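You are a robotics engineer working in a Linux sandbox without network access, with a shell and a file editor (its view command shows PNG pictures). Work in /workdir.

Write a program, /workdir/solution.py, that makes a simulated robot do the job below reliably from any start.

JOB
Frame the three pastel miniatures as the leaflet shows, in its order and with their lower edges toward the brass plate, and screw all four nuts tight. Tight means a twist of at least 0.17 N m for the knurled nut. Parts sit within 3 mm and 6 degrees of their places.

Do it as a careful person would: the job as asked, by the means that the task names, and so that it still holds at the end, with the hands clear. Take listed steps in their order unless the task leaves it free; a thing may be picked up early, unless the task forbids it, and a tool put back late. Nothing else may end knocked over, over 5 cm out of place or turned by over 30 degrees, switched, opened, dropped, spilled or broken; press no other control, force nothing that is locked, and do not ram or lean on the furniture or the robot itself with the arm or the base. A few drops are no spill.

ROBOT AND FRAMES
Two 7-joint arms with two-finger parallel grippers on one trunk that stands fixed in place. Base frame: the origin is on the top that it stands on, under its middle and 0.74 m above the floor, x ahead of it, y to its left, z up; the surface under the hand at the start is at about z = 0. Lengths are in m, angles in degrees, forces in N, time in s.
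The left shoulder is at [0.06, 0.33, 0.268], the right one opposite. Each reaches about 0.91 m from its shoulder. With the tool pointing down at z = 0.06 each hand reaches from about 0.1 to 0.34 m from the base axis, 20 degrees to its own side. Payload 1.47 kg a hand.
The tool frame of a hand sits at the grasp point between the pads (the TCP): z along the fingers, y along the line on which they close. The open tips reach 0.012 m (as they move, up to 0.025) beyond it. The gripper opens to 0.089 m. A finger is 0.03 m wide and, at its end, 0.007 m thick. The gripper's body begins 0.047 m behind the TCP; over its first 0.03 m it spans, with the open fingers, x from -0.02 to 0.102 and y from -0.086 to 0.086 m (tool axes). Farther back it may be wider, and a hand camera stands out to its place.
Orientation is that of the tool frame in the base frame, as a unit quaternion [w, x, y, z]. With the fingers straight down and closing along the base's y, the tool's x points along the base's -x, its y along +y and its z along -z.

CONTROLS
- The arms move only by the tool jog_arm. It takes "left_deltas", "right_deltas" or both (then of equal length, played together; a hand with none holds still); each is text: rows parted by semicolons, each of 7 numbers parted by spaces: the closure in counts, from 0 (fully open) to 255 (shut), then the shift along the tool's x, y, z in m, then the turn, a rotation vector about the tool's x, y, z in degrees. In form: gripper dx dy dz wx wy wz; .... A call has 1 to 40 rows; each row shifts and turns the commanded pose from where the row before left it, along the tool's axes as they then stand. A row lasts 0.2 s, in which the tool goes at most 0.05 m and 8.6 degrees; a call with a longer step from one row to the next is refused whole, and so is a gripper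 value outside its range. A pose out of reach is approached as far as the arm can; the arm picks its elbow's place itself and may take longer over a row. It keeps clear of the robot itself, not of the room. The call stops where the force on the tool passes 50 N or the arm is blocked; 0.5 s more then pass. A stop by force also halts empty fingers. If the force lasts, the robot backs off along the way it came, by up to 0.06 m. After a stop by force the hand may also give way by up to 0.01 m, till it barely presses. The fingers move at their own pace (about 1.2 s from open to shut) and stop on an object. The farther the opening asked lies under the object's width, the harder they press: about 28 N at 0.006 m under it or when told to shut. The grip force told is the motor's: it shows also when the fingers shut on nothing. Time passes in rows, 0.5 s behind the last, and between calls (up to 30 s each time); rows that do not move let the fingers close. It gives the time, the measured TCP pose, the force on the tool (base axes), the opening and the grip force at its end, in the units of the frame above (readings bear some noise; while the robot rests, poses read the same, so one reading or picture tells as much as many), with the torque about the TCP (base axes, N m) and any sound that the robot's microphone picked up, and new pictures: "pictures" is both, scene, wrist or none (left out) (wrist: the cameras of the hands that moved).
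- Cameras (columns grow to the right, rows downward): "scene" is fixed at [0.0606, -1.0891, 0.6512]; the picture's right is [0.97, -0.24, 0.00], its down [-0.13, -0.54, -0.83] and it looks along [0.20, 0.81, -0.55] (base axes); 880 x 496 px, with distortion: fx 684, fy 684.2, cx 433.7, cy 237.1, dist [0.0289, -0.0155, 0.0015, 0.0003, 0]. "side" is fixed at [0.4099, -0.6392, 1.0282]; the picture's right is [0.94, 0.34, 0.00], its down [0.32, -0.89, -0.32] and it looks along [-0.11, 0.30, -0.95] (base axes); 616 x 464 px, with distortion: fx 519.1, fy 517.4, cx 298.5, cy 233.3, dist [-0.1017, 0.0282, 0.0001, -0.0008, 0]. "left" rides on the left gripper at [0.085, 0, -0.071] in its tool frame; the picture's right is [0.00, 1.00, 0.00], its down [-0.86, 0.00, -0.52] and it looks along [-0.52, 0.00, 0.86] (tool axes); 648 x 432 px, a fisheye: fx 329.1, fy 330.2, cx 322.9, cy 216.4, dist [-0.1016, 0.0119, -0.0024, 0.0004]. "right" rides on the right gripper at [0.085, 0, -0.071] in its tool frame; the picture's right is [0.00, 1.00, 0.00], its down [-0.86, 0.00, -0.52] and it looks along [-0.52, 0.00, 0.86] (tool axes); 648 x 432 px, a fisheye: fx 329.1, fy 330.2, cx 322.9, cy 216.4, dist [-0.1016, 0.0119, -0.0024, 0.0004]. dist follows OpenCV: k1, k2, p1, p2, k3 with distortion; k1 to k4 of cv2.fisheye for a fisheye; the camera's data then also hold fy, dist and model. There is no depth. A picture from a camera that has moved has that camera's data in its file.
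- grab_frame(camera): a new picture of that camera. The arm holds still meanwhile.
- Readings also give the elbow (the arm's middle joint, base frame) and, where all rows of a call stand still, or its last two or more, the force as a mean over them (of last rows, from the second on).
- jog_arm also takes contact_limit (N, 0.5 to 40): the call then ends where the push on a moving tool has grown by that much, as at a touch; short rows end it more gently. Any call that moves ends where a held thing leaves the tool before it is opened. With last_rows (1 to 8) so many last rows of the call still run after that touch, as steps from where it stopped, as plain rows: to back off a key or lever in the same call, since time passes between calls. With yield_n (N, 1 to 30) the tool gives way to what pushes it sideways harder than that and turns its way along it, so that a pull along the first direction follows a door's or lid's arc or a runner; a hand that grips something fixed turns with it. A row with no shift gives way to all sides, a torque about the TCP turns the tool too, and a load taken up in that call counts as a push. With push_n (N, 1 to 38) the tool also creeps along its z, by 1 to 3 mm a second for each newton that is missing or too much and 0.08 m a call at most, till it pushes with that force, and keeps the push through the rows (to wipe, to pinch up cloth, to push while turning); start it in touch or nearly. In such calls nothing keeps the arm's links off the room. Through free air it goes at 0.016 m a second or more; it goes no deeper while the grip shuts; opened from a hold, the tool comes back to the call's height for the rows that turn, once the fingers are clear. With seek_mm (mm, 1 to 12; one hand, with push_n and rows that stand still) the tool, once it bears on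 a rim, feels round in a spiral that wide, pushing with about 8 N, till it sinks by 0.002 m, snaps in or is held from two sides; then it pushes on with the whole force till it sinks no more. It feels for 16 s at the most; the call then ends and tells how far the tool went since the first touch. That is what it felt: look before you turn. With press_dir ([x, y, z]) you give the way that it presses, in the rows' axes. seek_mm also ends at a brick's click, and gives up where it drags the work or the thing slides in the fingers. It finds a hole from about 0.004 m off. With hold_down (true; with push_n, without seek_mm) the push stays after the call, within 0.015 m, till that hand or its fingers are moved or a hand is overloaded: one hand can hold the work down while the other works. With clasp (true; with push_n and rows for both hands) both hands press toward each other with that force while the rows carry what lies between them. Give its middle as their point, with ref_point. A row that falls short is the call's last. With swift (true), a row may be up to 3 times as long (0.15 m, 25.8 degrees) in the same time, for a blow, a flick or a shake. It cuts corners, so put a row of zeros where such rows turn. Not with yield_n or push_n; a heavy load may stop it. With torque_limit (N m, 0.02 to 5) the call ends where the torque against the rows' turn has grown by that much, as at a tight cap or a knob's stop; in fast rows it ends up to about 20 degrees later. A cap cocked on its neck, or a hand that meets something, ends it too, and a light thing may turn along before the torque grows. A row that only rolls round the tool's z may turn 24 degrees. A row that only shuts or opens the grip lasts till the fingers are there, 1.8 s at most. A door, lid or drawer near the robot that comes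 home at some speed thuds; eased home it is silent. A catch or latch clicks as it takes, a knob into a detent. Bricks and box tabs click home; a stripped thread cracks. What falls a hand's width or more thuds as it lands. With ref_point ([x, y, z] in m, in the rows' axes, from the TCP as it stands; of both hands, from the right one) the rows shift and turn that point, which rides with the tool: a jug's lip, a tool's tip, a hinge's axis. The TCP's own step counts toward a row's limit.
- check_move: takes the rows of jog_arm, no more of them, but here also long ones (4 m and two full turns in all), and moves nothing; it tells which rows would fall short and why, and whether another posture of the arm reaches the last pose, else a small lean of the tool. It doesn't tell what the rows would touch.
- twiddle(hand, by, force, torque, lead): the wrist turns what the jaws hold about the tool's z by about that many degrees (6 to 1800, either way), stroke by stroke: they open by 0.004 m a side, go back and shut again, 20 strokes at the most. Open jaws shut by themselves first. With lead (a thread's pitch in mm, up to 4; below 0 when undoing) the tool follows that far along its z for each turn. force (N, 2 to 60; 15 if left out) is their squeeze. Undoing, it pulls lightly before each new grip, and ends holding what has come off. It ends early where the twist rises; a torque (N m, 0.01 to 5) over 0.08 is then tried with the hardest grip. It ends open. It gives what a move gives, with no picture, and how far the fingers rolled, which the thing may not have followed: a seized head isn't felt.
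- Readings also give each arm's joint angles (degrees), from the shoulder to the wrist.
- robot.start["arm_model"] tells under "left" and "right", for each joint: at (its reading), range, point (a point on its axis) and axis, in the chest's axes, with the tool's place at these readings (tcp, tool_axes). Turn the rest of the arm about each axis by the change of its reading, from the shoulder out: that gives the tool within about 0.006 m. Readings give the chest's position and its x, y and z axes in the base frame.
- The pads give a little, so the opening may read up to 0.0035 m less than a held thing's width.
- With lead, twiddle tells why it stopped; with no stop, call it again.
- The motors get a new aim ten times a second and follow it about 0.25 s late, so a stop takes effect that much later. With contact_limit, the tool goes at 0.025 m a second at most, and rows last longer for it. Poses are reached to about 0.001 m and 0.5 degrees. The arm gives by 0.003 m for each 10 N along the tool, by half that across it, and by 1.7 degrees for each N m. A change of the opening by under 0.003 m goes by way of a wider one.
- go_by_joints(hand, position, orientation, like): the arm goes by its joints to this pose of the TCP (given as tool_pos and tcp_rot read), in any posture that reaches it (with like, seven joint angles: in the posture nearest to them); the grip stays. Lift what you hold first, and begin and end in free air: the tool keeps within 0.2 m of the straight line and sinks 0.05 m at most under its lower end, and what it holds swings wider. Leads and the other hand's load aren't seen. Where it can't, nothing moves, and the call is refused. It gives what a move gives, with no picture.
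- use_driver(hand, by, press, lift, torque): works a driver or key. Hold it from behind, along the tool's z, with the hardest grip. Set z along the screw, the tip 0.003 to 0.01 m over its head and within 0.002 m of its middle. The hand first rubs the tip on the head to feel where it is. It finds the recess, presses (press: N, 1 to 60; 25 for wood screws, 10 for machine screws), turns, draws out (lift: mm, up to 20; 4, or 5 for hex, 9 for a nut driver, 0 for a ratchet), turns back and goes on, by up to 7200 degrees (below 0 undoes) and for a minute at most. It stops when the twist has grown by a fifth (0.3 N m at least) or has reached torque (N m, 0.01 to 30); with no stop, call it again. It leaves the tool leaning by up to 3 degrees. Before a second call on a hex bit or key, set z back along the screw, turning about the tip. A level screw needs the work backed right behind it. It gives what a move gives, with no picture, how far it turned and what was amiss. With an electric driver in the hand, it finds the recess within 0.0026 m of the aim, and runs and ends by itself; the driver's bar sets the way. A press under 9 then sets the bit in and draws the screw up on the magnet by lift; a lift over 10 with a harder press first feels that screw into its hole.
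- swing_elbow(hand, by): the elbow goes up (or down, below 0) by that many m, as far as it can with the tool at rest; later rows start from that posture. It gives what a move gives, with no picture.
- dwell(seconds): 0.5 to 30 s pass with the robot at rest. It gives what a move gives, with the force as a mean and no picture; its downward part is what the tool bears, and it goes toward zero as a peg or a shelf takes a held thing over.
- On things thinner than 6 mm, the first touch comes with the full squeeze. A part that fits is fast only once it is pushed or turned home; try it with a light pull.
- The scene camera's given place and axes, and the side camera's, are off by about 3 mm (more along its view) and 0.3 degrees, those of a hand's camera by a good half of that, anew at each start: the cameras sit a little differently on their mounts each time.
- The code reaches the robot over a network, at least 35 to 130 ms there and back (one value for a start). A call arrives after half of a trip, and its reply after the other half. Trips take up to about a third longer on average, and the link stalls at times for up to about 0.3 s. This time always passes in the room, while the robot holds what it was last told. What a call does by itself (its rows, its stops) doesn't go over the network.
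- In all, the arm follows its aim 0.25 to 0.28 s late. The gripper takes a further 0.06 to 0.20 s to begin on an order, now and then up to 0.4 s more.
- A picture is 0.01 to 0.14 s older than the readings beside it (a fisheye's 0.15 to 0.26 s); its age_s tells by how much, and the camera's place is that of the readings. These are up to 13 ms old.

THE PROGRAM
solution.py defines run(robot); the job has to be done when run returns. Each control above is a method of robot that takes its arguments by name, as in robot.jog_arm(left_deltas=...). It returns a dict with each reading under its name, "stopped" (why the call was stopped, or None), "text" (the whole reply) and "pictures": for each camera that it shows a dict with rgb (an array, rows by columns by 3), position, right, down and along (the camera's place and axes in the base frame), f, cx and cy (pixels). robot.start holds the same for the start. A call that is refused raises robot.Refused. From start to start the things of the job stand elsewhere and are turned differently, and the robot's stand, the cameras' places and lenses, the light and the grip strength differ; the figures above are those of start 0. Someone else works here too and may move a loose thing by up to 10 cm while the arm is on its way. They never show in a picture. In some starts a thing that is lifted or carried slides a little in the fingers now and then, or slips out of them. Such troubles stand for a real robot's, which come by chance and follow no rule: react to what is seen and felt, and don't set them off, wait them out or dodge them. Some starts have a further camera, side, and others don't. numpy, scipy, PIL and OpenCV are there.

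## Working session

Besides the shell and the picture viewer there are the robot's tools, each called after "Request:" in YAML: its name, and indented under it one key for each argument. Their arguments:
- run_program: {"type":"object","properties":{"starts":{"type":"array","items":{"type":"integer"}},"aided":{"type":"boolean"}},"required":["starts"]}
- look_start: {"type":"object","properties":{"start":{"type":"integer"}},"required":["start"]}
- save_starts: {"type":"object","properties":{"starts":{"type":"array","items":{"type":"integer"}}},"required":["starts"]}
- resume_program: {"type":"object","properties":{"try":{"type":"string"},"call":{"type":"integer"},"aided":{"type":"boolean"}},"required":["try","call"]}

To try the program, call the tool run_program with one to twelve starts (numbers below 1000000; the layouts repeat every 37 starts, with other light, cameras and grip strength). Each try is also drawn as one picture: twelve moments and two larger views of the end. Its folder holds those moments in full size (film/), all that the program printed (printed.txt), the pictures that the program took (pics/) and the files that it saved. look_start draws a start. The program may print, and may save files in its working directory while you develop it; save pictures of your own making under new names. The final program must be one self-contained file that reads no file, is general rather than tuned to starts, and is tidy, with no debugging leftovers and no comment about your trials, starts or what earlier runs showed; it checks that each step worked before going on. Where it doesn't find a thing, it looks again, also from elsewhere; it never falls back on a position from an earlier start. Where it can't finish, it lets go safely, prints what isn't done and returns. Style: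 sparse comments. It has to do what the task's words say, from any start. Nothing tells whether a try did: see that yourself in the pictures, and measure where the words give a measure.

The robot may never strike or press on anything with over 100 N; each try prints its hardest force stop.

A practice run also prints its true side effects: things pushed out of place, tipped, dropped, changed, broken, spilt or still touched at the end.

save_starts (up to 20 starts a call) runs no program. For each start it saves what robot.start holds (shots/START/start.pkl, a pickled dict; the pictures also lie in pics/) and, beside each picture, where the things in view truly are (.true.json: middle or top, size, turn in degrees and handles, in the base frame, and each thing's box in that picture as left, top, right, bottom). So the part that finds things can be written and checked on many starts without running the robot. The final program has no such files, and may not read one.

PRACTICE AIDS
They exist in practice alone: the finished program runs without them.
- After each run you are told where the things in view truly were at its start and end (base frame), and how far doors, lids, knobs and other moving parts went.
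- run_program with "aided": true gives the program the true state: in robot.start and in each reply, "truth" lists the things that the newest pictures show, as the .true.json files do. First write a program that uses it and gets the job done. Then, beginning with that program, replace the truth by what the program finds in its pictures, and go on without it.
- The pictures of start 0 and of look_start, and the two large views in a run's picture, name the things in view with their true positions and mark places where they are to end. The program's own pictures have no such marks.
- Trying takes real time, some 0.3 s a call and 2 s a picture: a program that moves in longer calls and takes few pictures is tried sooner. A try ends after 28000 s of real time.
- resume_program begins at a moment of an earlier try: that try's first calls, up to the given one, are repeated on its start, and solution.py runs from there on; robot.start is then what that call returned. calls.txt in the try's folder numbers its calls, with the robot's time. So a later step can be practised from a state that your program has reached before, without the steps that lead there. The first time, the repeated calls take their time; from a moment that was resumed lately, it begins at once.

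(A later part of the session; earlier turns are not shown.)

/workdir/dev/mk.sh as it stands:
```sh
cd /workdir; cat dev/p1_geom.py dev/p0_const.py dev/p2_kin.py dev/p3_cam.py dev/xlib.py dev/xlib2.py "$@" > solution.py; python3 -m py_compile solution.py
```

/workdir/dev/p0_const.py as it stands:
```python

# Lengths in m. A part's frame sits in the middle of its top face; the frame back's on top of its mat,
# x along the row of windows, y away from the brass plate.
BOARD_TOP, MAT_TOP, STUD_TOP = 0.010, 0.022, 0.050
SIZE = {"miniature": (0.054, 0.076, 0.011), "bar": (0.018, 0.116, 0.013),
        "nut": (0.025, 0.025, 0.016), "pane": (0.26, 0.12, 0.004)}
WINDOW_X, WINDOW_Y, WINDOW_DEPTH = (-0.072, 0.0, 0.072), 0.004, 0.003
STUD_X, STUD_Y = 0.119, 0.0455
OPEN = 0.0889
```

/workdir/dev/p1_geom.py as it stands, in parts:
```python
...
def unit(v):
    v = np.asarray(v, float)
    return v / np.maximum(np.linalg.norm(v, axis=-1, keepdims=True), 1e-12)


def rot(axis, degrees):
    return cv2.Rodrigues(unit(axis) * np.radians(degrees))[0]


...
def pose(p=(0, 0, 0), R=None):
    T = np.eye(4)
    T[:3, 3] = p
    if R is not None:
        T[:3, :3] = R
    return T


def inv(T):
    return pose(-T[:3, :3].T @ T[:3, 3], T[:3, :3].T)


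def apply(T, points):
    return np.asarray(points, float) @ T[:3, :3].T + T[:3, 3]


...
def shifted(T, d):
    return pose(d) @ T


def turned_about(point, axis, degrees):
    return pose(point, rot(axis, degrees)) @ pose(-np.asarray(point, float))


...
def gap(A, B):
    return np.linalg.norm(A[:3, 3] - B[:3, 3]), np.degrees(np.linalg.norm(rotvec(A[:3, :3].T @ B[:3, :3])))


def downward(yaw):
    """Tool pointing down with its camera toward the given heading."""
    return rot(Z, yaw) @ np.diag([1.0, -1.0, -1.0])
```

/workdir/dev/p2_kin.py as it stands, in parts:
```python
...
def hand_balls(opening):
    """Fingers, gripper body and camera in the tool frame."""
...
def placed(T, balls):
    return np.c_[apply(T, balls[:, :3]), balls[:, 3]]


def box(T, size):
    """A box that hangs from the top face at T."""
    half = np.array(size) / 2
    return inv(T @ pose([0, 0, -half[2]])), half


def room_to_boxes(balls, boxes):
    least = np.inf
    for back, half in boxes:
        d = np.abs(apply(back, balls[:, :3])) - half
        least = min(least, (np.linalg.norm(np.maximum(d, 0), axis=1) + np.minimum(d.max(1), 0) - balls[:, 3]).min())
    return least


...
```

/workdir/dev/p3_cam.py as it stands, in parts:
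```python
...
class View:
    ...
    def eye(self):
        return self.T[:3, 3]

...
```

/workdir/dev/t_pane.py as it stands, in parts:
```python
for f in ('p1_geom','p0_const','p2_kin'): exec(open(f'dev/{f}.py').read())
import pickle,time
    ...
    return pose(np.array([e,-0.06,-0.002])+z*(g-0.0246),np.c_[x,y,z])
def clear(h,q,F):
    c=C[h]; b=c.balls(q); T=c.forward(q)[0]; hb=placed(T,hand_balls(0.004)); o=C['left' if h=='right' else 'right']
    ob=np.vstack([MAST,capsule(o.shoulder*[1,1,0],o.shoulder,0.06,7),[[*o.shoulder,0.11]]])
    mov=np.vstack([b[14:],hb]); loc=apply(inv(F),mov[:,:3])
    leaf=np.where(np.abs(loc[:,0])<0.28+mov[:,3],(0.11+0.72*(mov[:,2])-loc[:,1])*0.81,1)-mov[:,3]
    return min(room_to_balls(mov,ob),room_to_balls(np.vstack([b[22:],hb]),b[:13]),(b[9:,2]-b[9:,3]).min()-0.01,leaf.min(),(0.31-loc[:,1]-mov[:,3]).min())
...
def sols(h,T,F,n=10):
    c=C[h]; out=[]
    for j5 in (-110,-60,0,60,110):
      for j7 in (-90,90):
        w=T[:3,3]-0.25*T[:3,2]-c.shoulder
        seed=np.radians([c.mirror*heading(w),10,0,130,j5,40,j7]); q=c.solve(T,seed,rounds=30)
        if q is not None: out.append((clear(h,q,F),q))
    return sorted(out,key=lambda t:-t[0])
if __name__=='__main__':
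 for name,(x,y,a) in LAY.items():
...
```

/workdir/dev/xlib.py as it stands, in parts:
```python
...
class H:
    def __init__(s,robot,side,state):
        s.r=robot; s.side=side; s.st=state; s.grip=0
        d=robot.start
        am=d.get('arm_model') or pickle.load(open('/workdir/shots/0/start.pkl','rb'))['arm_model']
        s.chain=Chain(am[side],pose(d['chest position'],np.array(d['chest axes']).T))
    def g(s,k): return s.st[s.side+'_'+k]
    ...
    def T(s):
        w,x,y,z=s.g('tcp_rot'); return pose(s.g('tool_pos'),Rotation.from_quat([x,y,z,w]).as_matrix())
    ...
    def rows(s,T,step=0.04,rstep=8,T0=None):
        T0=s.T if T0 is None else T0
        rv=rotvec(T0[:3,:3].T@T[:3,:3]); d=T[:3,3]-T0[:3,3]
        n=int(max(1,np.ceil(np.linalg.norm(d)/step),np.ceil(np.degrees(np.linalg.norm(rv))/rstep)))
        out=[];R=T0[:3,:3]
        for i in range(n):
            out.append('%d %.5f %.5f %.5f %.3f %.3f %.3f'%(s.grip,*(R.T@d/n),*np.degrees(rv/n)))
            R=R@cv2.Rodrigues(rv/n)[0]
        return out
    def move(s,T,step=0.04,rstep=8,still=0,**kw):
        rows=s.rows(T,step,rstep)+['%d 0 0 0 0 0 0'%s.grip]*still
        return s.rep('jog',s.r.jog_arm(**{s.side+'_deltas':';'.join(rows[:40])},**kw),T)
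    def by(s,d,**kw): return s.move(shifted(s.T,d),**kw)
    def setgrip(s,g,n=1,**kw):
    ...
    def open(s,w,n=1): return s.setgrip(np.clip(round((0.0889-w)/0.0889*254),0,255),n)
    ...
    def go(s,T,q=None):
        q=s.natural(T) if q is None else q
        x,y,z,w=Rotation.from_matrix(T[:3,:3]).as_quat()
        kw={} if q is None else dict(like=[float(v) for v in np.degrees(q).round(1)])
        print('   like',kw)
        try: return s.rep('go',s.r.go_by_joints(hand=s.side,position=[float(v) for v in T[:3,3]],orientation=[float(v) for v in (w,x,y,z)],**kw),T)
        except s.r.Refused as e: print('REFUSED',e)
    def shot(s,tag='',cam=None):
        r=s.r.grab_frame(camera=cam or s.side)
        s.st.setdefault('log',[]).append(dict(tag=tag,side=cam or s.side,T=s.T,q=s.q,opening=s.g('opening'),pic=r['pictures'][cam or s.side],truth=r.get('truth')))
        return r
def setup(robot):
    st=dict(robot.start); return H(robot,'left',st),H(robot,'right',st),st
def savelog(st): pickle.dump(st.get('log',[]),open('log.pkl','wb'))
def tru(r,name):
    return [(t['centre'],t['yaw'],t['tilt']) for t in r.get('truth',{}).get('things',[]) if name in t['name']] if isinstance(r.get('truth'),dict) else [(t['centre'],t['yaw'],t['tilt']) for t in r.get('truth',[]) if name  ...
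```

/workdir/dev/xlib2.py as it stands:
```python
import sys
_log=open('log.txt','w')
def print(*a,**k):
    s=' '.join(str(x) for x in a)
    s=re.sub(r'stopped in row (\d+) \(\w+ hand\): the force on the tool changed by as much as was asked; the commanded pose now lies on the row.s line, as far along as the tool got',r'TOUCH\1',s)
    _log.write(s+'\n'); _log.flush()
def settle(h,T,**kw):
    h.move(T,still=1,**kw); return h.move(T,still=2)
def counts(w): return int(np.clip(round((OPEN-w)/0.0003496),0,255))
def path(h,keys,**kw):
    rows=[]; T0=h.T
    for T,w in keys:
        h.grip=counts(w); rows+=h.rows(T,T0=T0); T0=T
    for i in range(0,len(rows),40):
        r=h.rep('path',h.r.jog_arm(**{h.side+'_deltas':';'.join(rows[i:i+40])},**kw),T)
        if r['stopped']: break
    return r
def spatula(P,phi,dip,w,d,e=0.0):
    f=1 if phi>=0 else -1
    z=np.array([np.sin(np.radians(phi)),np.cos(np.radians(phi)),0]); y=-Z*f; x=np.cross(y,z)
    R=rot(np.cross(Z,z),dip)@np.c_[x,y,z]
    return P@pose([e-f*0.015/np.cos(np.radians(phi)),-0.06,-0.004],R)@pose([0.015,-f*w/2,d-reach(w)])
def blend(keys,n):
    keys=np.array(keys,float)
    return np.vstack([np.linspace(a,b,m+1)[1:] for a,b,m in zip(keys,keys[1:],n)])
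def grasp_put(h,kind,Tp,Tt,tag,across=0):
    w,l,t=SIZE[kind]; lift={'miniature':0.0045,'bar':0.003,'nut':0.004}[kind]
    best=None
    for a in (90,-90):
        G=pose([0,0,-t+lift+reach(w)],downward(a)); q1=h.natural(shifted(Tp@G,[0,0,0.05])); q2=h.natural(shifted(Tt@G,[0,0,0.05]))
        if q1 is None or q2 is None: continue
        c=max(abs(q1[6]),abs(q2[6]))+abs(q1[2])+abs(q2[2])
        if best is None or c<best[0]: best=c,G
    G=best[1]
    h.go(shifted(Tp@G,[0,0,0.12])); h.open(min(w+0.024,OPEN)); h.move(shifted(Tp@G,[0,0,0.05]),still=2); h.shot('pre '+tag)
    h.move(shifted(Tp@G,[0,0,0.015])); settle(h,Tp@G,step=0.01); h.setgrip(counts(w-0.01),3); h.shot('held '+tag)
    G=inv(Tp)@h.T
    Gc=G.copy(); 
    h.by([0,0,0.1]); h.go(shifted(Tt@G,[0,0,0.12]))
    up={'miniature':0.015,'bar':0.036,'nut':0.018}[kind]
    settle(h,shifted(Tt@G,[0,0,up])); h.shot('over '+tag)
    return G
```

```bash
cd /workdir
sed -i 's/0.010, 0.022, 0.050/0.010, 0.025, 0.050/' dev/p0_const.py
python3 - <<'E'
s=open('/workdir/dev/xlib.py').read()
s=s.replace("s.r=robot; s.side=side; s.st=state; s.grip=0","s.r=robot; s.side=side; s.st=state; s.grip=0 if s.g('opening')>0.087 else int(np.clip(round((0.0889-s.g('opening'))/0.0003496)+(40 if s.g('gripper_force')>5 else 0),0,255)); s.aim=s.T")
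s=s.replace("        extra={","        if T is not None: s.aim=T if not r['stopped'] and gap(T,s.T)[0]<0.004 else s.T\n        extra={")
s=s.replace("T0=s.T if T0 is None else T0","T0=s.aim if T0 is None else T0")
s=s.replace("return s.move(shifted(s.T,d),**kw)","return s.move(shifted(s.aim,d),**kw)")
open('/workdir/dev/xlib.py','w').write(s)
s=open('/workdir/dev/xlib2.py').read()
s=s.replace("    h.move(T,still=1,**kw); return","    return").replace("rows=[]; T0=h.T","rows=[]; T0=h.aim").replace("    G=inv(Tp)@h.T\n","")
s=s.replace("h.side+'_deltas':';'.join(rows[i:i+40])},**kw),T)","h.side+'_deltas':';'.join(rows[i:i+40])},**kw),T if i+40>=len(rows) else None)")
open('/workdir/dev/xlib2.py','w').write(s)
t=open('/workdir/dev/t_pane.py').read()
open('/workdir/dev/xlib3.py','w').write(t[t.index('def clear'):t.index("if __name__")]+'''
def lookT(target,yaw,dist,lean=0):
    R=downward(yaw)@rot(Y,lean)
    cam=np.array([0.085,0,-0.071]); d=unit([-0.26,0,0.966])
    return pose(np.array(target)-R@(cam+d*dist),R)
def pane_keys(phi):
    D=0.016+0.015*abs(np.tan(np.radians(phi)))
    def on_rests(P,t): return P@turned_about([0,0.035,-0.004],X,-t)
    def on_bars(P,t): return P@turned_about([0,0.06,-0.004],X,-t)
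    take=blend([(0,26,0.056,D),(5,17,0.056,D),(15,0,0.056,D),(15,0,0.012,D)],[3,6,11])
    down=blend([(13,0,0.004,D),(13,6,0.016,D),(12,14,0.036,D-0.004),(8,20,0.052,0.016),(0,27,0.052,0.009)],[3,5,4,10])
    return D,on_rests,on_bars,take,down
''')
E
cat > dev/t_clr.py <<'E'
for f in ('p1_geom','p0_const','p2_kin','xlib2','xlib3'): exec(open(f'dev/{f}.py').read().replace('def print','def _p').replace("_log=open('log.txt','w')",""))
for phi in (0,35):
    D,on_rests,on_bars,take,down=pane_keys(phi); P=pose([0,0,0.042])
    B=[box(pose([0,0,0.01]),(2,2,0.01))]; Fr=[box(pose([0,0,0.025]),(0.26,0.12,0.015))]; M=[box(pose([0,0.004,0.033]),(0.198,0.076,0.011))]
    print(phi,'take',[round(1000*room_to_boxes(placed(spatula(on_rests(P,t),phi,dp,w,d),hand_balls(w)),B)) for t,dp,w,d in take])
    for bx in (B,Fr,M): print(phi,'down',[round(1000*room_to_boxes(placed(spatula(on_bars(P,t),phi,dp,w,d),hand_balls(w)),bx)) for t,dp,w,d in down])
    print([(t,round(1000*room_to_boxes(placed(spatula(on_bars(P,t),phi,0,0.004,D),hand_balls(0.004)),B),1)) for t in (8,9,10,11,12,13)])
E
python3 dev/t_clr.py
cat > dev/e5.py <<'E'
def run(robot):
    global C
    L,R,st=setup(robot); h=L; C={'left':L.chain,'right':R.chain}
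    F=pose([0.428,0.154,MAT_TOP],rot(Z,-90))
    Tt=F@pose([STUD_X,0,0.013])
    h.go(pose([0.45,-0.1,0.2],downward(0)))
    G=grasp_put(h,'bar',pose([0.463,-0.139,0.023],rot(Z,-173)),Tt,'bar')
    h.by([0,0,-0.040],step=0.002,contact_limit=8); print('   miss z',(h.T@inv(G)-Tt)[:3,3]*1000)
    h.open(0.024); h.by([0,0,0.08],still=2); r=h.shot('done bar'); print(tru(r,'bar'),tru(r,'back'))
    h.go(pose([0.4,0.45,0.25],downward(0)))
    phi=35; D,on_rests,on_bars,take,down=pane_keys(phi)
    P=pose([0.373,0.425,0.042],rot(Z,180))
    T0=spatula(P,phi,26,0.056,-0.012)
    c,q=sols('left',shifted(T0,[0,0,0.1]),F)[0]; print(c,np.degrees(q))
    h.open(0.056); h.go(shifted(T0,[0,0,0.1]),q)
    h.move(shifted(T0,[0,0,-0.003]),step=0.02)
    h.move(shifted(spatula(P,phi,26,0.056,D),[0,0,-0.003]),step=0.005,contact_limit=6); h.shot('in','scene')
    path(h,[(spatula(on_rests(P,t),phi,dp,w,d),w) for t,dp,w,d in take]); r=h.shot('lifted','scene'); print(tru(r,'pane'))
    G=spatula(np.eye(4),phi,0,0.004,D)
    path(h,[(on_rests(P,15)@G,0.0)]*4)
    h.by([0,0,0.08],step=0.02,still=2); r=h.shot('held','scene'); print(tru(r,'pane')); h.shot('held')
    Pt=F@pose([0,0,0.017]); T1=shifted(on_bars(Pt,12)@G,[0,0,0.08])
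    c,q=sols('left',T1,F)[0]; print(c,np.degrees(q))
    h.go(T1,q); r=h.shot('carried','scene'); print(tru(r,'pane'))
    h.move(shifted(on_bars(Pt,8)@G,[0,0,0.018]),step=0.02,still=2)
    for x,yaw,dist in ((0.1,90,0.16),(0.0,90,0.25),(0.0,30,0.25),(-0.08,90,0.16)):
        R.go(lookT(apply(F,[x,0.03,0.025]),yaw,dist)); R.by([0,0,0],still=1); r=R.shot('pane over'); print(tru(r,'pane'), (h.T@inv(G))[:3,3])
    savelog(st)
E
sh dev/mk.sh dev/xlib3.py dev/e5.py
```

```text
0 take [11, 12, 13, 14, 15, 17, 18, 19, 20, 20, 19, 18, 17, 17, 16, 15, 15, 14, 14, 13]
0 down [15, 18, 21, 23, 25, 27, 30, 32, 31, 30, 29, 28, 27, 25, 24, 22, 21, 19, 18, 16, 15, 13]
0 down [29, 29, 29, 29, 28, 28, 28, 28, 25, 22, 20, 17, 16, 15, 13, 12, 11, 9, 8, 7, 5, 4]
0 down [24, 24, 24, 24, 24, 25, 25, 25, 23, 21, 19, 17, 16, 16, 16, 17, 17, 17, 18, 18, 19, 19]
[(8, np.float64(-3.1)), (9, np.float64(-0.0)), (10, np.float64(3.1)), (11, np.float64(6.2)), (12, np.float64(9.3)), (13, np.float64(12.4))]
35 take [6, 7, 8, 9, 11, 12, 13, 15, 16, 15, 14, 14, 13, 12, 12, 11, 11, 10, 10, 9]
35 down [11, 14, 16, 18, 20, 22, 24, 26, 26, 26, 26, 27, 25, 24, 23, 21, 20, 19, 17, 16, 15, 13]
35 down [26, 27, 27, 26, 26, 25, 25, 24, 22, 21, 19, 18, 16, 15, 14, 12, 11, 9, 8, 7, 5, 4]
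35 down [22, 21, 21, 20, 20, 20, 20, 20, 20, 20, 20, 20, 20, 20, 20, 20, 20, 20, 20, 21, 21, 22]
[(8, np.float64(-5.2)), (9, np.float64(-2.4)), (10, np.float64(0.4)), (11, np.float64(3.3)), (12, np.float64(6.1)), (13, np.float64(9.0))]
```

Request:
resume_program:
  try: "006_start32"
  call: 103
  aided: true

```text
start 32: the program ran to its end; ended at 216 s after 44 calls; force stops 0; side effects: none; picture: runs/007_start32/film.png
truly, at the start (base frame, m): sunset miniature middle [0.141, -0.219, 0.006], turned 31.0 degrees; birch miniature middle [0.324, 0.313, 0.016], turned 3.0 degrees; moonlight miniature middle [0.225, 0.019, 0.016], turned -57.0 degrees; spacer bar middle [0.502, -0.085, 0.017], turned -169.0 degrees; spacer bar middle [0.378, -0.2, 0.017], turned -7.0 degrees; acrylic pane middle [0.373, 0.425, 0.04], turned 0.0 degrees; knurled nut middle [0.355, -0.066, 0.018], turned -63.0 degrees; knurled nut middle [0.435, -0.12, 0.018], turned 153.0 degrees; knurled nut middle [0.25, -0.18, 0.018], turned 118.0 degrees; knurled nut middle [0.31, -0.088, 0.018], turned 172.0 degrees; frame back middle [0.428, 0.15, 0.03], turned -90.0 degrees; framing work board middle [0.373, 0.15, 0.019], turned -90.0 degrees; leaflet middle [0.645, 0.113, 0.133], turned -90.0 degrees
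truly, at the end (base frame, m): sunset miniature middle [0.141, -0.219, 0.006], turned 31.0 degrees; birch miniature middle [0.434, 0.151, 0.029], turned -90.0 degrees; moonlight miniature middle [0.432, 0.08, 0.028], turned -90.0 degrees; spacer bar middle [0.466, -0.138, 0.017], turned -174.0 degrees; spacer bar middle [0.428, 0.27, 0.032], turned -90.0 degrees; acrylic pane middle [0.428, 0.224, 0.048], turned 111.0 degrees; knurled nut middle [0.355, -0.066, 0.018], turned -63.0 degrees; knurled nut middle [0.435, -0.12, 0.018], turned 158.0 degrees; knurled nut middle [0.25, -0.18, 0.018], turned 118.0 degrees; knurled nut middle [0.31, -0.088, 0.018], turned 172.0 degrees; frame back middle [0.428, 0.151, 0.03], turned -90.0 degrees; framing work board middle [0.373, 0.15, 0.019], turned -90.0 degrees; leaflet middle [0.645, 0.113, 0.133], turned -90.0 degrees
```

```bash
cd /workdir; D=$(ls -d runs/* | tail -1); echo $D; grep -v like $D/log.txt | tail -n +8 | cut -c1-200; tail -1 $D/calls.txt
```

```text
runs/007_start32
l jog [ 0.466  -0.1419  0.0765] err [  2.1   3.  -69.6] [-0.13 -0.5   0.  ] STOP stopped in row 3 (left hand): the held thing left the tool; the commanded pose is now the measured one F [0.8, -1.7, 4.
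l go [0.4285 0.0341 0.173 ] err [ 0.5 -0.9 -0.2] [-0.23  0.23 -0.23]  F [-0.8, 0.0, -0.3] M [-0.01, -0.01, 0.0] o 0.008 0.2 [ 41   4  -2 122   1  54  38] t 167.4
l jog [0.4268 0.0344 0.089 ] err [-1.2 -0.6 -0.2] [ 0.11 -0.11 -0.11]  F [1.0, -0.6, 0.5] M [0.03, 0.03, -0.02] o 0.008 0.0 [ 41  12  -2 127   0  41  38] t 169.0
l jog [0.4283 0.0345 0.05  ] err [ 0.3 -0.5  0.8] [ 0.11 -0.11 -0.11]  F [-0.5, 0.4, 2.3] M [0.05, 0.0, -0.01] o 0.008 0.2 [ 40  17  -2 128   1  35  38] t 173.7
   miss z [ 0.3304 -0.4696 -3.1999]
l grip [0.4282 0.0333 0.0502]   F [-0.2, -2.2, 2.7] M [0.04, 0.01, 0.0] o 0.0246 0.2 [ 40  17  -2 128   0  35  38] t 174.9
l jog [0.4279 0.0336 0.1304] err [-0.1 -1.4  1.2] [ 0.11 -0.11 -0.11]  F [0.3, -0.8, -0.5] M [0.02, 0.0, 0.0] o 0.0246 0.1 [ 40   8  -1 125   0  48  39] t 176.5
[([0.466, -0.138, 0.017], -174.0, 0), ([0.428, 0.27, 0.032], -90.0, 0)] [([0.428, 0.151, 0.03], -90.0, 0)]
l go [0.3993 0.4498 0.25  ] err [-0.7 -0.2  0. ] [ 0.   -0.23 -0.11]  F [0.4, -0.3, 0.5] M [-0.01, -0.01, -0.03] o 0.0246 0.1 [-16 -22  -3 135  -1  67 -18] t 178.5
0.17529881989960033 [-39.8148  36.2807   0.7269  86.6824  15.9932 119.1091 105.3741]
l grip [0.3996 0.4493 0.25  ]   F [0.8, 0.6, -0.7] M [0.01, -0.02, 0.0] o 0.0567 0.0 [-16 -22  -3 135  -1  67 -18] t 180.0
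l go [0.3894 0.5076 0.1775] err [-0.  -0.8 -0.5] [ 0.19  0.11 -0.11]  F [-0.8, 0.2, 0.4] M [-0.05, 0.0, 0.0] o 0.0567 0.1 [-38  36  -2  87  17 119 105] t 183.2
l jog [0.3894 0.5085 0.0769] err [-0.   0.1  1.9] [ 0.14 -0.04 -0.15]  F [0.2, -0.3, 0.7] M [0.0, -0.02, 0.0] o 0.0567 0.0 [-37  46  -2  88  16 108 101] t 185.0
l jog [0.3694 0.4803 0.0593] err [-0.2  0.2  1.2] [ 0.11 -0.13 -0.09]  F [0.2, 0.6, 0.4] M [0.02, 0.0, 0.01] o 0.0567 0.1 [-36  42  -2  98  17 102 100] t 187.9
l path [0.3788 0.4872 0.0702] err [ 0.6 -0.2 -0.1] [-0.09  0.   -0.11]  F [0.3, 0.2, -1.2] M [-0.01, 0.02, -0.02] o 0.0122 0.2 [-38  55  -1  82  18 120 110] t 192.6
[([0.372, 0.417, 0.047], 1.0, 15)]
l path [0.3775 0.4882 0.0668] err [-0.5  0.   0.4] [ 0.06 -0.05 -0.12]  F [-0.1, -0.6, 0.1] M [0.05, 0.04, 0.03] o 0.0038 25.8 [-38  55  -2  82  18 119 110] t 194.2
l jog [0.3777 0.4878 0.1453] err [-0.3 -0.4 -1.1] [ 0.04 -0.13 -0.05]  F [-0.5, -0.1, -2.0] M [0.1, 0.0, -0.02] o 0.0038 26.3 [-37  46  -2  84  19 126 112] t 195.9
[([0.37, 0.416, 0.126], 1.0, 15)]
0.009811793561340328 [  69.941   -73.0259 -106.2457  175.2704  152.8599   29.8693   26.6235]
l go [0.3642 0.1588 0.1462] err [ 0.2 -0.2 -0.2] [ 0.08  0.13 -0.13]  F [-0.7, -0.5, -1.1] M [0.0, 0.1, 0.01] o 0.0038 25.8 [  70  -71 -104  176  152   31   30] t 202.6
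[([0.437, 0.152, 0.13], 91.0, 12)]
l jog [0.3636 0.1598 0.1319] err [ 1.3  0.8 56.2] [-0.22  3.14 -0.07]  F [0.2, -0.9, -0.9] M [-0.01, 0.11, 0.03] o 0.0038 25.7 [  73  -71 -110  175  145   33   32] t 203.5
     {'left hand out of reach, approached as far as the arm can': "row 1 (row 1: the arm would meet the robot's body; short by 0.003 m and 0.0 degrees)"}
r go [0.4592 0.0094 0.1329] err [ 1.2 -1.2 -0.6] [-0.24  0.08  0.4 ]  F [1.5, -4.3, 0.3] M [-0.07, -0.02, 0.17] o 0.0888 0.0 [ 34  17   7 112  -3  52 -48] t 205.8
r jog [0.4588 0.0092 0.1326] err [ 0.8 -1.4 -0.9] [-0.24  0.08  0.49]  F [0.3, -3.8, -0.1] M [-0.05, 0.03, 0.16] o 0.0888 0.0 [ 34  16   7 113  -3  51 -48] t 206.8
[([0.436, 0.154, 0.116], 91.0, 12)] [0.4298 0.1563 0.1205]
r go [0.453  0.1316 0.2124] err [-5.  -2.4 -8. ] [-0.08  0.08  1.78] STOP stopped (left hand): the held thing left the tool; the commanded pose is now the measured one F [0.3, 0.0, 1.9] M [0.0, 0.01, 
     {'the left wrist leant on something, up to 30 N': ''}
r jog [0.4522 0.1312 0.2108] err [-0.8 -0.4 -1.6] [-0.08  0.24 -0.16]  F [0.2, 0.4, 0.3] M [0.01, 0.0, 0.03] o 0.0888 0.0 [ 44  28   7  82  -4  70 -40] t 209.4
[([0.428, 0.224, 0.048], 111.0, 5)] [0.4299 0.1551 0.122 ]
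r go [0.4405 0.1439 0.2202] err [-0.2 -0.1 -0.2] [-0.06  0.22 -0.09]  F [-0.2, -0.4, 0.1] M [-0.02, 0.0, 0.01] o 0.0888 0.1 [52 28 -1 81  0 72 21] t 211.6
r jog [0.4409 0.1441 0.2204] err [ 0.2  0.1 -0. ] [-0.06  0.22  0.02]  F [-0.2, 0.2, 0.1] M [-0.02, 0.02, 0.0] o 0.0888 0.1 [52 28 -1 81  0 72 21] t 212.6
[([0.428, 0.224, 0.048], 111.0, 5)] [0.43   0.1549 0.122 ]
r go [0.4586 0.1908 0.1338] err [0.6 0.2 0.3] [ 0.    0.16 -0.16]  F [1.0, 1.4, 0.2] M [-0.04, 0.06, 0.03] o 0.0888 0.0 [ 48  42   8  72  -6  66 -34] t 214.6
r jog [0.4581 0.1907 0.1336] err [0.1 0.1 0.1] [ 0.    0.   -0.08]  F [0.7, 0.3, 0.2] M [0.01, 0.01, 0.0] o 0.0888 0.1 [ 48  42   8  72  -6  66 -34] t 215.6
[([0.428, 0.224, 0.048], 111.0, 5)] [0.43   0.1549 0.122 ]
147 215.6 s grab_frame
```

```bash
cd /workdir; ls dev; wc -l dev/*.py; cat dev/mk.sh; cat dev/p1_geom.py dev/p0_const.py
```

```text
ba0.pkl
base0.py
e2.py
e3.py
e4.py
e5.py
mk.sh
mont.py
p0_const.py
p1_geom.py
p2_kin.py
p3_cam.py
rectfn.py
t_ba.py
t_ba2.py
t_clr.py
t_kin.py
t_m.py
t_mast.py
t_pane.py
t_rect.py
xlib.py
xlib2.py
xlib3.py
   36 dev/base0.py
   50 dev/e2.py
   16 dev/e3.py
   20 dev/e4.py
   28 dev/e5.py
   18 dev/mont.py
    9 dev/p0_const.py
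   70 dev/p1_geom.py
  117 dev/p2_kin.py
   62 dev/p3_cam.py
    7 dev/rectfn.py
   46 dev/t_ba.py
   13 dev/t_ba2.py
    7 dev/t_clr.py
   14 dev/t_kin.py
   27 dev/t_m.py
   27 dev/t_mast.py
   39 dev/t_pane.py
   16 dev/t_rect.py
   62 dev/xlib.py
   41 dev/xlib2.py
   27 dev/xlib3.py
  752 total
cd /workdir; cat dev/p1_geom.py dev/p0_const.py dev/p2_kin.py dev/p3_cam.py dev/xlib.py dev/xlib2.py "$@" > solution.py; python3 -m py_compile solution.py
import itertools
import re

import cv2
import numpy as np
from scipy.optimize import least_squares
from scipy.spatial.transform import Rotation

X, Y, Z = np.eye(3)


# ---------------------------------------------------------------- geometry

def unit(v):
    v = np.asarray(v, float)
    return v / np.maximum(np.linalg.norm(v, axis=-1, keepdims=True), 1e-12)


def rot(axis, degrees):
    return cv2.Rodrigues(unit(axis) * np.radians(degrees))[0]


def rotvec(R):
    return Rotation.from_matrix(R).as_rotvec()


def pose(p=(0, 0, 0), R=None):
    T = np.eye(4)
    T[:3, 3] = p
    if R is not None:
        T[:3, :3] = R
    return T


def inv(T):
    return pose(-T[:3, :3].T @ T[:3, 3], T[:3, :3].T)


def apply(T, points):
    return np.asarray(points, float) @ T[:3, :3].T + T[:3, 3]


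def twist(x):
    return pose(x[:3], cv2.Rodrigues(np.asarray(x[3:6], float))[0])


def shifted(T, d):
    return pose(d) @ T


def turned_about(point, axis, degrees):
    return pose(point, rot(axis, degrees)) @ pose(-np.asarray(point, float))


def heading(v):
    return np.degrees(np.arctan2(v[1], v[0]))


def tilt_of(T):
    return np.degrees(np.arccos(np.clip(T[2, 2], -1, 1)))


def gap(A, B):
    return np.linalg.norm(A[:3, 3] - B[:3, 3]), np.degrees(np.linalg.norm(rotvec(A[:3, :3].T @ B[:3, :3])))


def downward(yaw):
    """Tool pointing down with its camera toward the given heading."""
    return rot(Z, yaw) @ np.diag([1.0, -1.0, -1.0])


# Lengths in m. A part's frame sits in the middle of its top face; the frame back's on top of its mat,
# x along the row of windows, y away from the brass plate.
BOARD_TOP, MAT_TOP, STUD_TOP = 0.010, 0.025, 0.050
SIZE = {"miniature": (0.054, 0.076, 0.011), "bar": (0.018, 0.116, 0.013),
        "nut": (0.025, 0.025, 0.016), "pane": (0.26, 0.12, 0.004)}
WINDOW_X, WINDOW_Y, WINDOW_DEPTH = (-0.072, 0.0, 0.072), 0.004, 0.003
STUD_X, STUD_Y = 0.119, 0.0455
OPEN = 0.0889
```

```bash
cd /workdir; cat dev/p2_kin.py dev/p3_cam.py
```

```text
# ---------------------------------------------------------------- arm model

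class Chain:
    def __init__(self, model, chest):
        self.at = np.radians(model["at"])
        self.low, self.high = np.radians(model["range"]).T
        self.points = apply(chest, model["point"])
        self.axes = unit(np.array(model["axis"]) @ chest[:3, :3].T)
        self.tool = chest @ pose(model["tcp"], Rotation.from_matrix(np.array(model["tool_axes"]).T).as_matrix())
        self.cross = np.array([np.cross(np.eye(3), a) for a in self.axes])
        self.square = self.cross @ self.cross
        self.shoulder = self.points[0]
        self.mirror = np.sign(self.axes[0][2])

    def forward(self, q):
        d = (q - self.at)[:, None, None]
        steps = np.tile(np.eye(4), (7, 1, 1))
        steps[:, :3, :3] += np.sin(d) * self.cross + (1 - np.cos(d)) * self.square
        steps[:, :3, 3] = self.points - np.einsum("nij,nj->ni", steps[:, :3, :3], self.points)
        for i in range(1, 7):
            steps[i] = steps[i - 1] @ steps[i]
        points = np.einsum("nij,nj->ni", steps[:, :3, :3], self.points) + steps[:, :3, 3]
        return steps[6] @ self.tool, points, np.einsum("nij,nj->ni", steps[:, :3, :3], self.axes)

    def solve(self, T, seed, rounds=40, margin=0.1, rest=None):
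        q = np.clip(seed, self.low + margin, self.high - margin)
        for i in range(rounds):
            now, points, axes = self.forward(q)
            e = np.r_[T[:3, 3] - now[:3, 3], 0.3 * cv2.Rodrigues(T[:3, :3] @ now[:3, :3].T)[0].ravel()]
            size = np.linalg.norm(e)
            easing = rest is not None and i < rounds // 2
            if size < 3e-4 and not easing:
                return q
            J = np.vstack([np.cross(axes, now[:3, 3] - points).T, 0.3 * axes.T])
            free = np.ones(7)
            for _ in range(2):
                K = J * free
                back = K.T @ np.linalg.inv(K @ K.T + (1e-5 + 0.02 * size) * np.eye(6))
                step = back @ e
                if easing:
                    pull = 0.3 * free * (rest - q)
                    step += pull - back @ (K @ pull)
                stuck = (q + step < self.low + margin) | (q + step > self.high - margin)
                if not stuck.any():
                    break
                free = np.where(stuck, 0.05, free)
            q = np.clip(q + step / max(1, np.abs(step).max() / 0.5), self.low + margin, self.high - margin)
        return None

    def balls(self, q):
        """The links, from the foot to the wrist, as rows of x, y, z, radius."""
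        T, p, a = self.forward(q)
        up, fore, side = unit(p[2] - p[1]), self.mirror * a[4], self.mirror * a
        wrist = p[5] + np.cross(T[:3, 2], np.cross(p[6] - p[5], T[:3, 2]))
        bend = p[5] - 0.19 * fore
        return np.vstack([
            capsule(p[0] - 0.26 * Z, p[0], 0.055, 7), capsule(p[1], p[1] + 0.06 * side[1], 0.062, 2),
            capsule(p[1] + 0.06 * side[1] + 0.07 * up, p[2], 0.06, 5), capsule(p[3], p[3] - 0.07 * side[3], 0.058, 2),
            capsule(p[3] - 0.07 * side[3], bend, 0.055, 4), capsule(bend, p[5] - 0.045 * side[5], 0.045, 6),
            capsule(p[5], wrist, 0.046, 3), capsule(wrist, T[:3, 3] - 0.16 * T[:3, 2], 0.043, 3)])


def capsule(a, b, radius, n):
    return np.c_[np.linspace(a, b, n), np.full(n, radius)]


def linkage(opening):
    return np.arcsin((np.clip(opening, 0, OPEN) / 2 - 0.009) / 0.055)


def reach(opening):
    """How far the finger tips stand out beyond the TCP."""
    return 0.055 * np.cos(linkage(opening)) - 0.0298


def hand_balls(opening):
    """Fingers, gripper body and camera in the tool frame."""
    tip, pad, knee = reach(opening), opening / 2, linkage(opening) + 0.452
    half = [capsule([-0.0115, pad + 0.0035, tip - back], [0.0115, pad + 0.0035, tip - back], 0.0035, 5)
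            for back in (0.0035, 0.009, 0.015)]
    half += [capsule([-0.008, pad + 0.007, tip - back], [0.008, pad + 0.007, tip - back], 0.007, 3)
             for back in (0.024, 0.034)]
    half.append(capsule([-0.008, pad + 0.018, tip - 0.05], [0.008, pad + 0.018, tip - 0.05], 0.011, 2))
    y, z = 0.035 + 0.0503 * np.sin(knee), 0.0503 * np.cos(knee) - 0.0909
    half.append(capsule([-0.01, y, z], [0.01, y, z], 0.0065, 3))
    half.append(capsule([0, 0.016, -0.1], [0, 0.008, -0.15], 0.037, 3))
    half = np.vstack(half)
    return np.vstack([half, half * [1, -1, 1, 1], capsule([0.089, 0, -0.078], [0.045, 0, -0.14], 0.019, 4),
                      [[0.089, 0.008, -0.075, 0.019], [0.089, -0.008, -0.075, 0.019], [-0.05, 0, -0.15, 0.028]]])


def placed(T, balls):
    return np.c_[apply(T, balls[:, :3]), balls[:, 3]]


def box(T, size):
    """A box that hangs from the top face at T."""
    half = np.array(size) / 2
    return inv(T @ pose([0, 0, -half[2]])), half


def room_to_boxes(balls, boxes):
    least = np.inf
    for back, half in boxes:
        d = np.abs(apply(back, balls[:, :3])) - half
        least = min(least, (np.linalg.norm(np.maximum(d, 0), axis=1) + np.minimum(d.max(1), 0) - balls[:, 3]).min())
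    return least


def room_to_balls(a, b):
    return (np.linalg.norm(a[:, None, :3] - b[None, :, :3], axis=2) - a[:, None, 3] - b[None, :, 3]).min()


MAST = np.vstack([capsule([0, 0, 0.1], [-0.155, 0, 0.72], 0.022, 22), [[0.012, 0, 0.01, 0.052], [-0.1, 0, 0.9, 0.15]],
                  capsule([-0.09, 0, 0.09], [0.06, 0, 0.09], 0.035, 6)])


# ---------------------------------------------------------------- cameras

class View:
    def __init__(self, picture, tool=None, opening=0.089):
        self.rgb = np.ascontiguousarray(picture["rgb"][..., :3]).astype(np.float32)
        axes = np.array([picture["right"], picture["down"], picture["along"]], float).T
        self.T = pose(picture["position"], Rotation.from_matrix(axes).as_matrix())
        self.focal = np.array([picture["f"], picture.get("fy", picture["f"])])
        self.middle = np.array([picture["cx"], picture["cy"]])
        self.k = np.r_[picture.get("dist", []), np.zeros(5)]
        self.fisheye = picture.get("model") == "fisheye"
        self.size = np.array(self.rgb.shape[1::-1])
        self.tool, self.opening = tool, opening

    @property
    def eye(self):
        return self.T[:3, 3]

    def bend(self, t):
        t2, k = t * t, self.k
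        return t * (1 + t2 * (k[0] + t2 * (k[1] + t2 * (k[2] + t2 * k[3]))))

    def project(self, points, T=None):
        T = self.T if T is None else T
        c = (np.asarray(points, float) - T[:3, 3]) @ T[:3, :3]
        r = np.maximum(np.hypot(c[..., 0], c[..., 1]), 1e-9)
        angle = np.arctan2(r, c[..., 2])
        if self.fisheye:
            flat = c[..., :2] * (self.bend(np.minimum(angle, 1.4)) / r)[..., None]
        else:
            flat = c[..., :2] * (np.tan(np.minimum(angle, 0.9)) / r)[..., None]
            x, y, k = flat[..., 0], flat[..., 1], self.k
            r2 = x * x + y * y
            flat = flat * (1 + r2 * (k[0] + r2 * (k[1] + r2 * k[4])))[..., None] + np.stack(
                [2 * k[2] * x * y + k[3] * (r2 + 2 * x * x), k[2] * (r2 + 2 * y * y) + 2 * k[3] * x * y], -1)
        return flat * self.focal + self.middle

    def rays(self, pixels):
        flat = (np.asarray(pixels, float) - self.middle) / self.focal
        r = np.maximum(np.linalg.norm(flat, axis=-1), 1e-9)
        t = r.copy()
        for _ in range(12):
            t = np.minimum(t + r - self.bend(t), 1.5)
        return np.concatenate([flat * (np.sin(t) / r)[..., None], np.cos(t)[..., None]], -1) @ self.T[:3, :3].T

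    def hit(self, pixels, z):
        d = self.rays(pixels)
        return self.eye + d * ((z - self.eye[2]) / np.minimum(d[..., 2], -1e-3))[..., None]

    def sample(self, pixels, image=None):
        image = self.rgb if image is None else image
        grid = pixels.reshape(len(pixels), -1, 2).astype(np.float32)
        out = cv2.remap(image, grid, None, cv2.INTER_LINEAR, borderMode=cv2.BORDER_CONSTANT)
        return out.reshape(pixels.shape[:-1] + image.shape[2:])


def sheet(T, half_x, half_y, step, z=0.0):
    """Grid of points on a plane of T: rows run along its x, columns along its y."""
    x, y = (np.arange(-round(h / step), round(h / step) + 1) * step for h in (half_x, half_y))
    return apply(T, np.stack(np.broadcast_arrays(x[:, None], y[None, :], z), -1))
```

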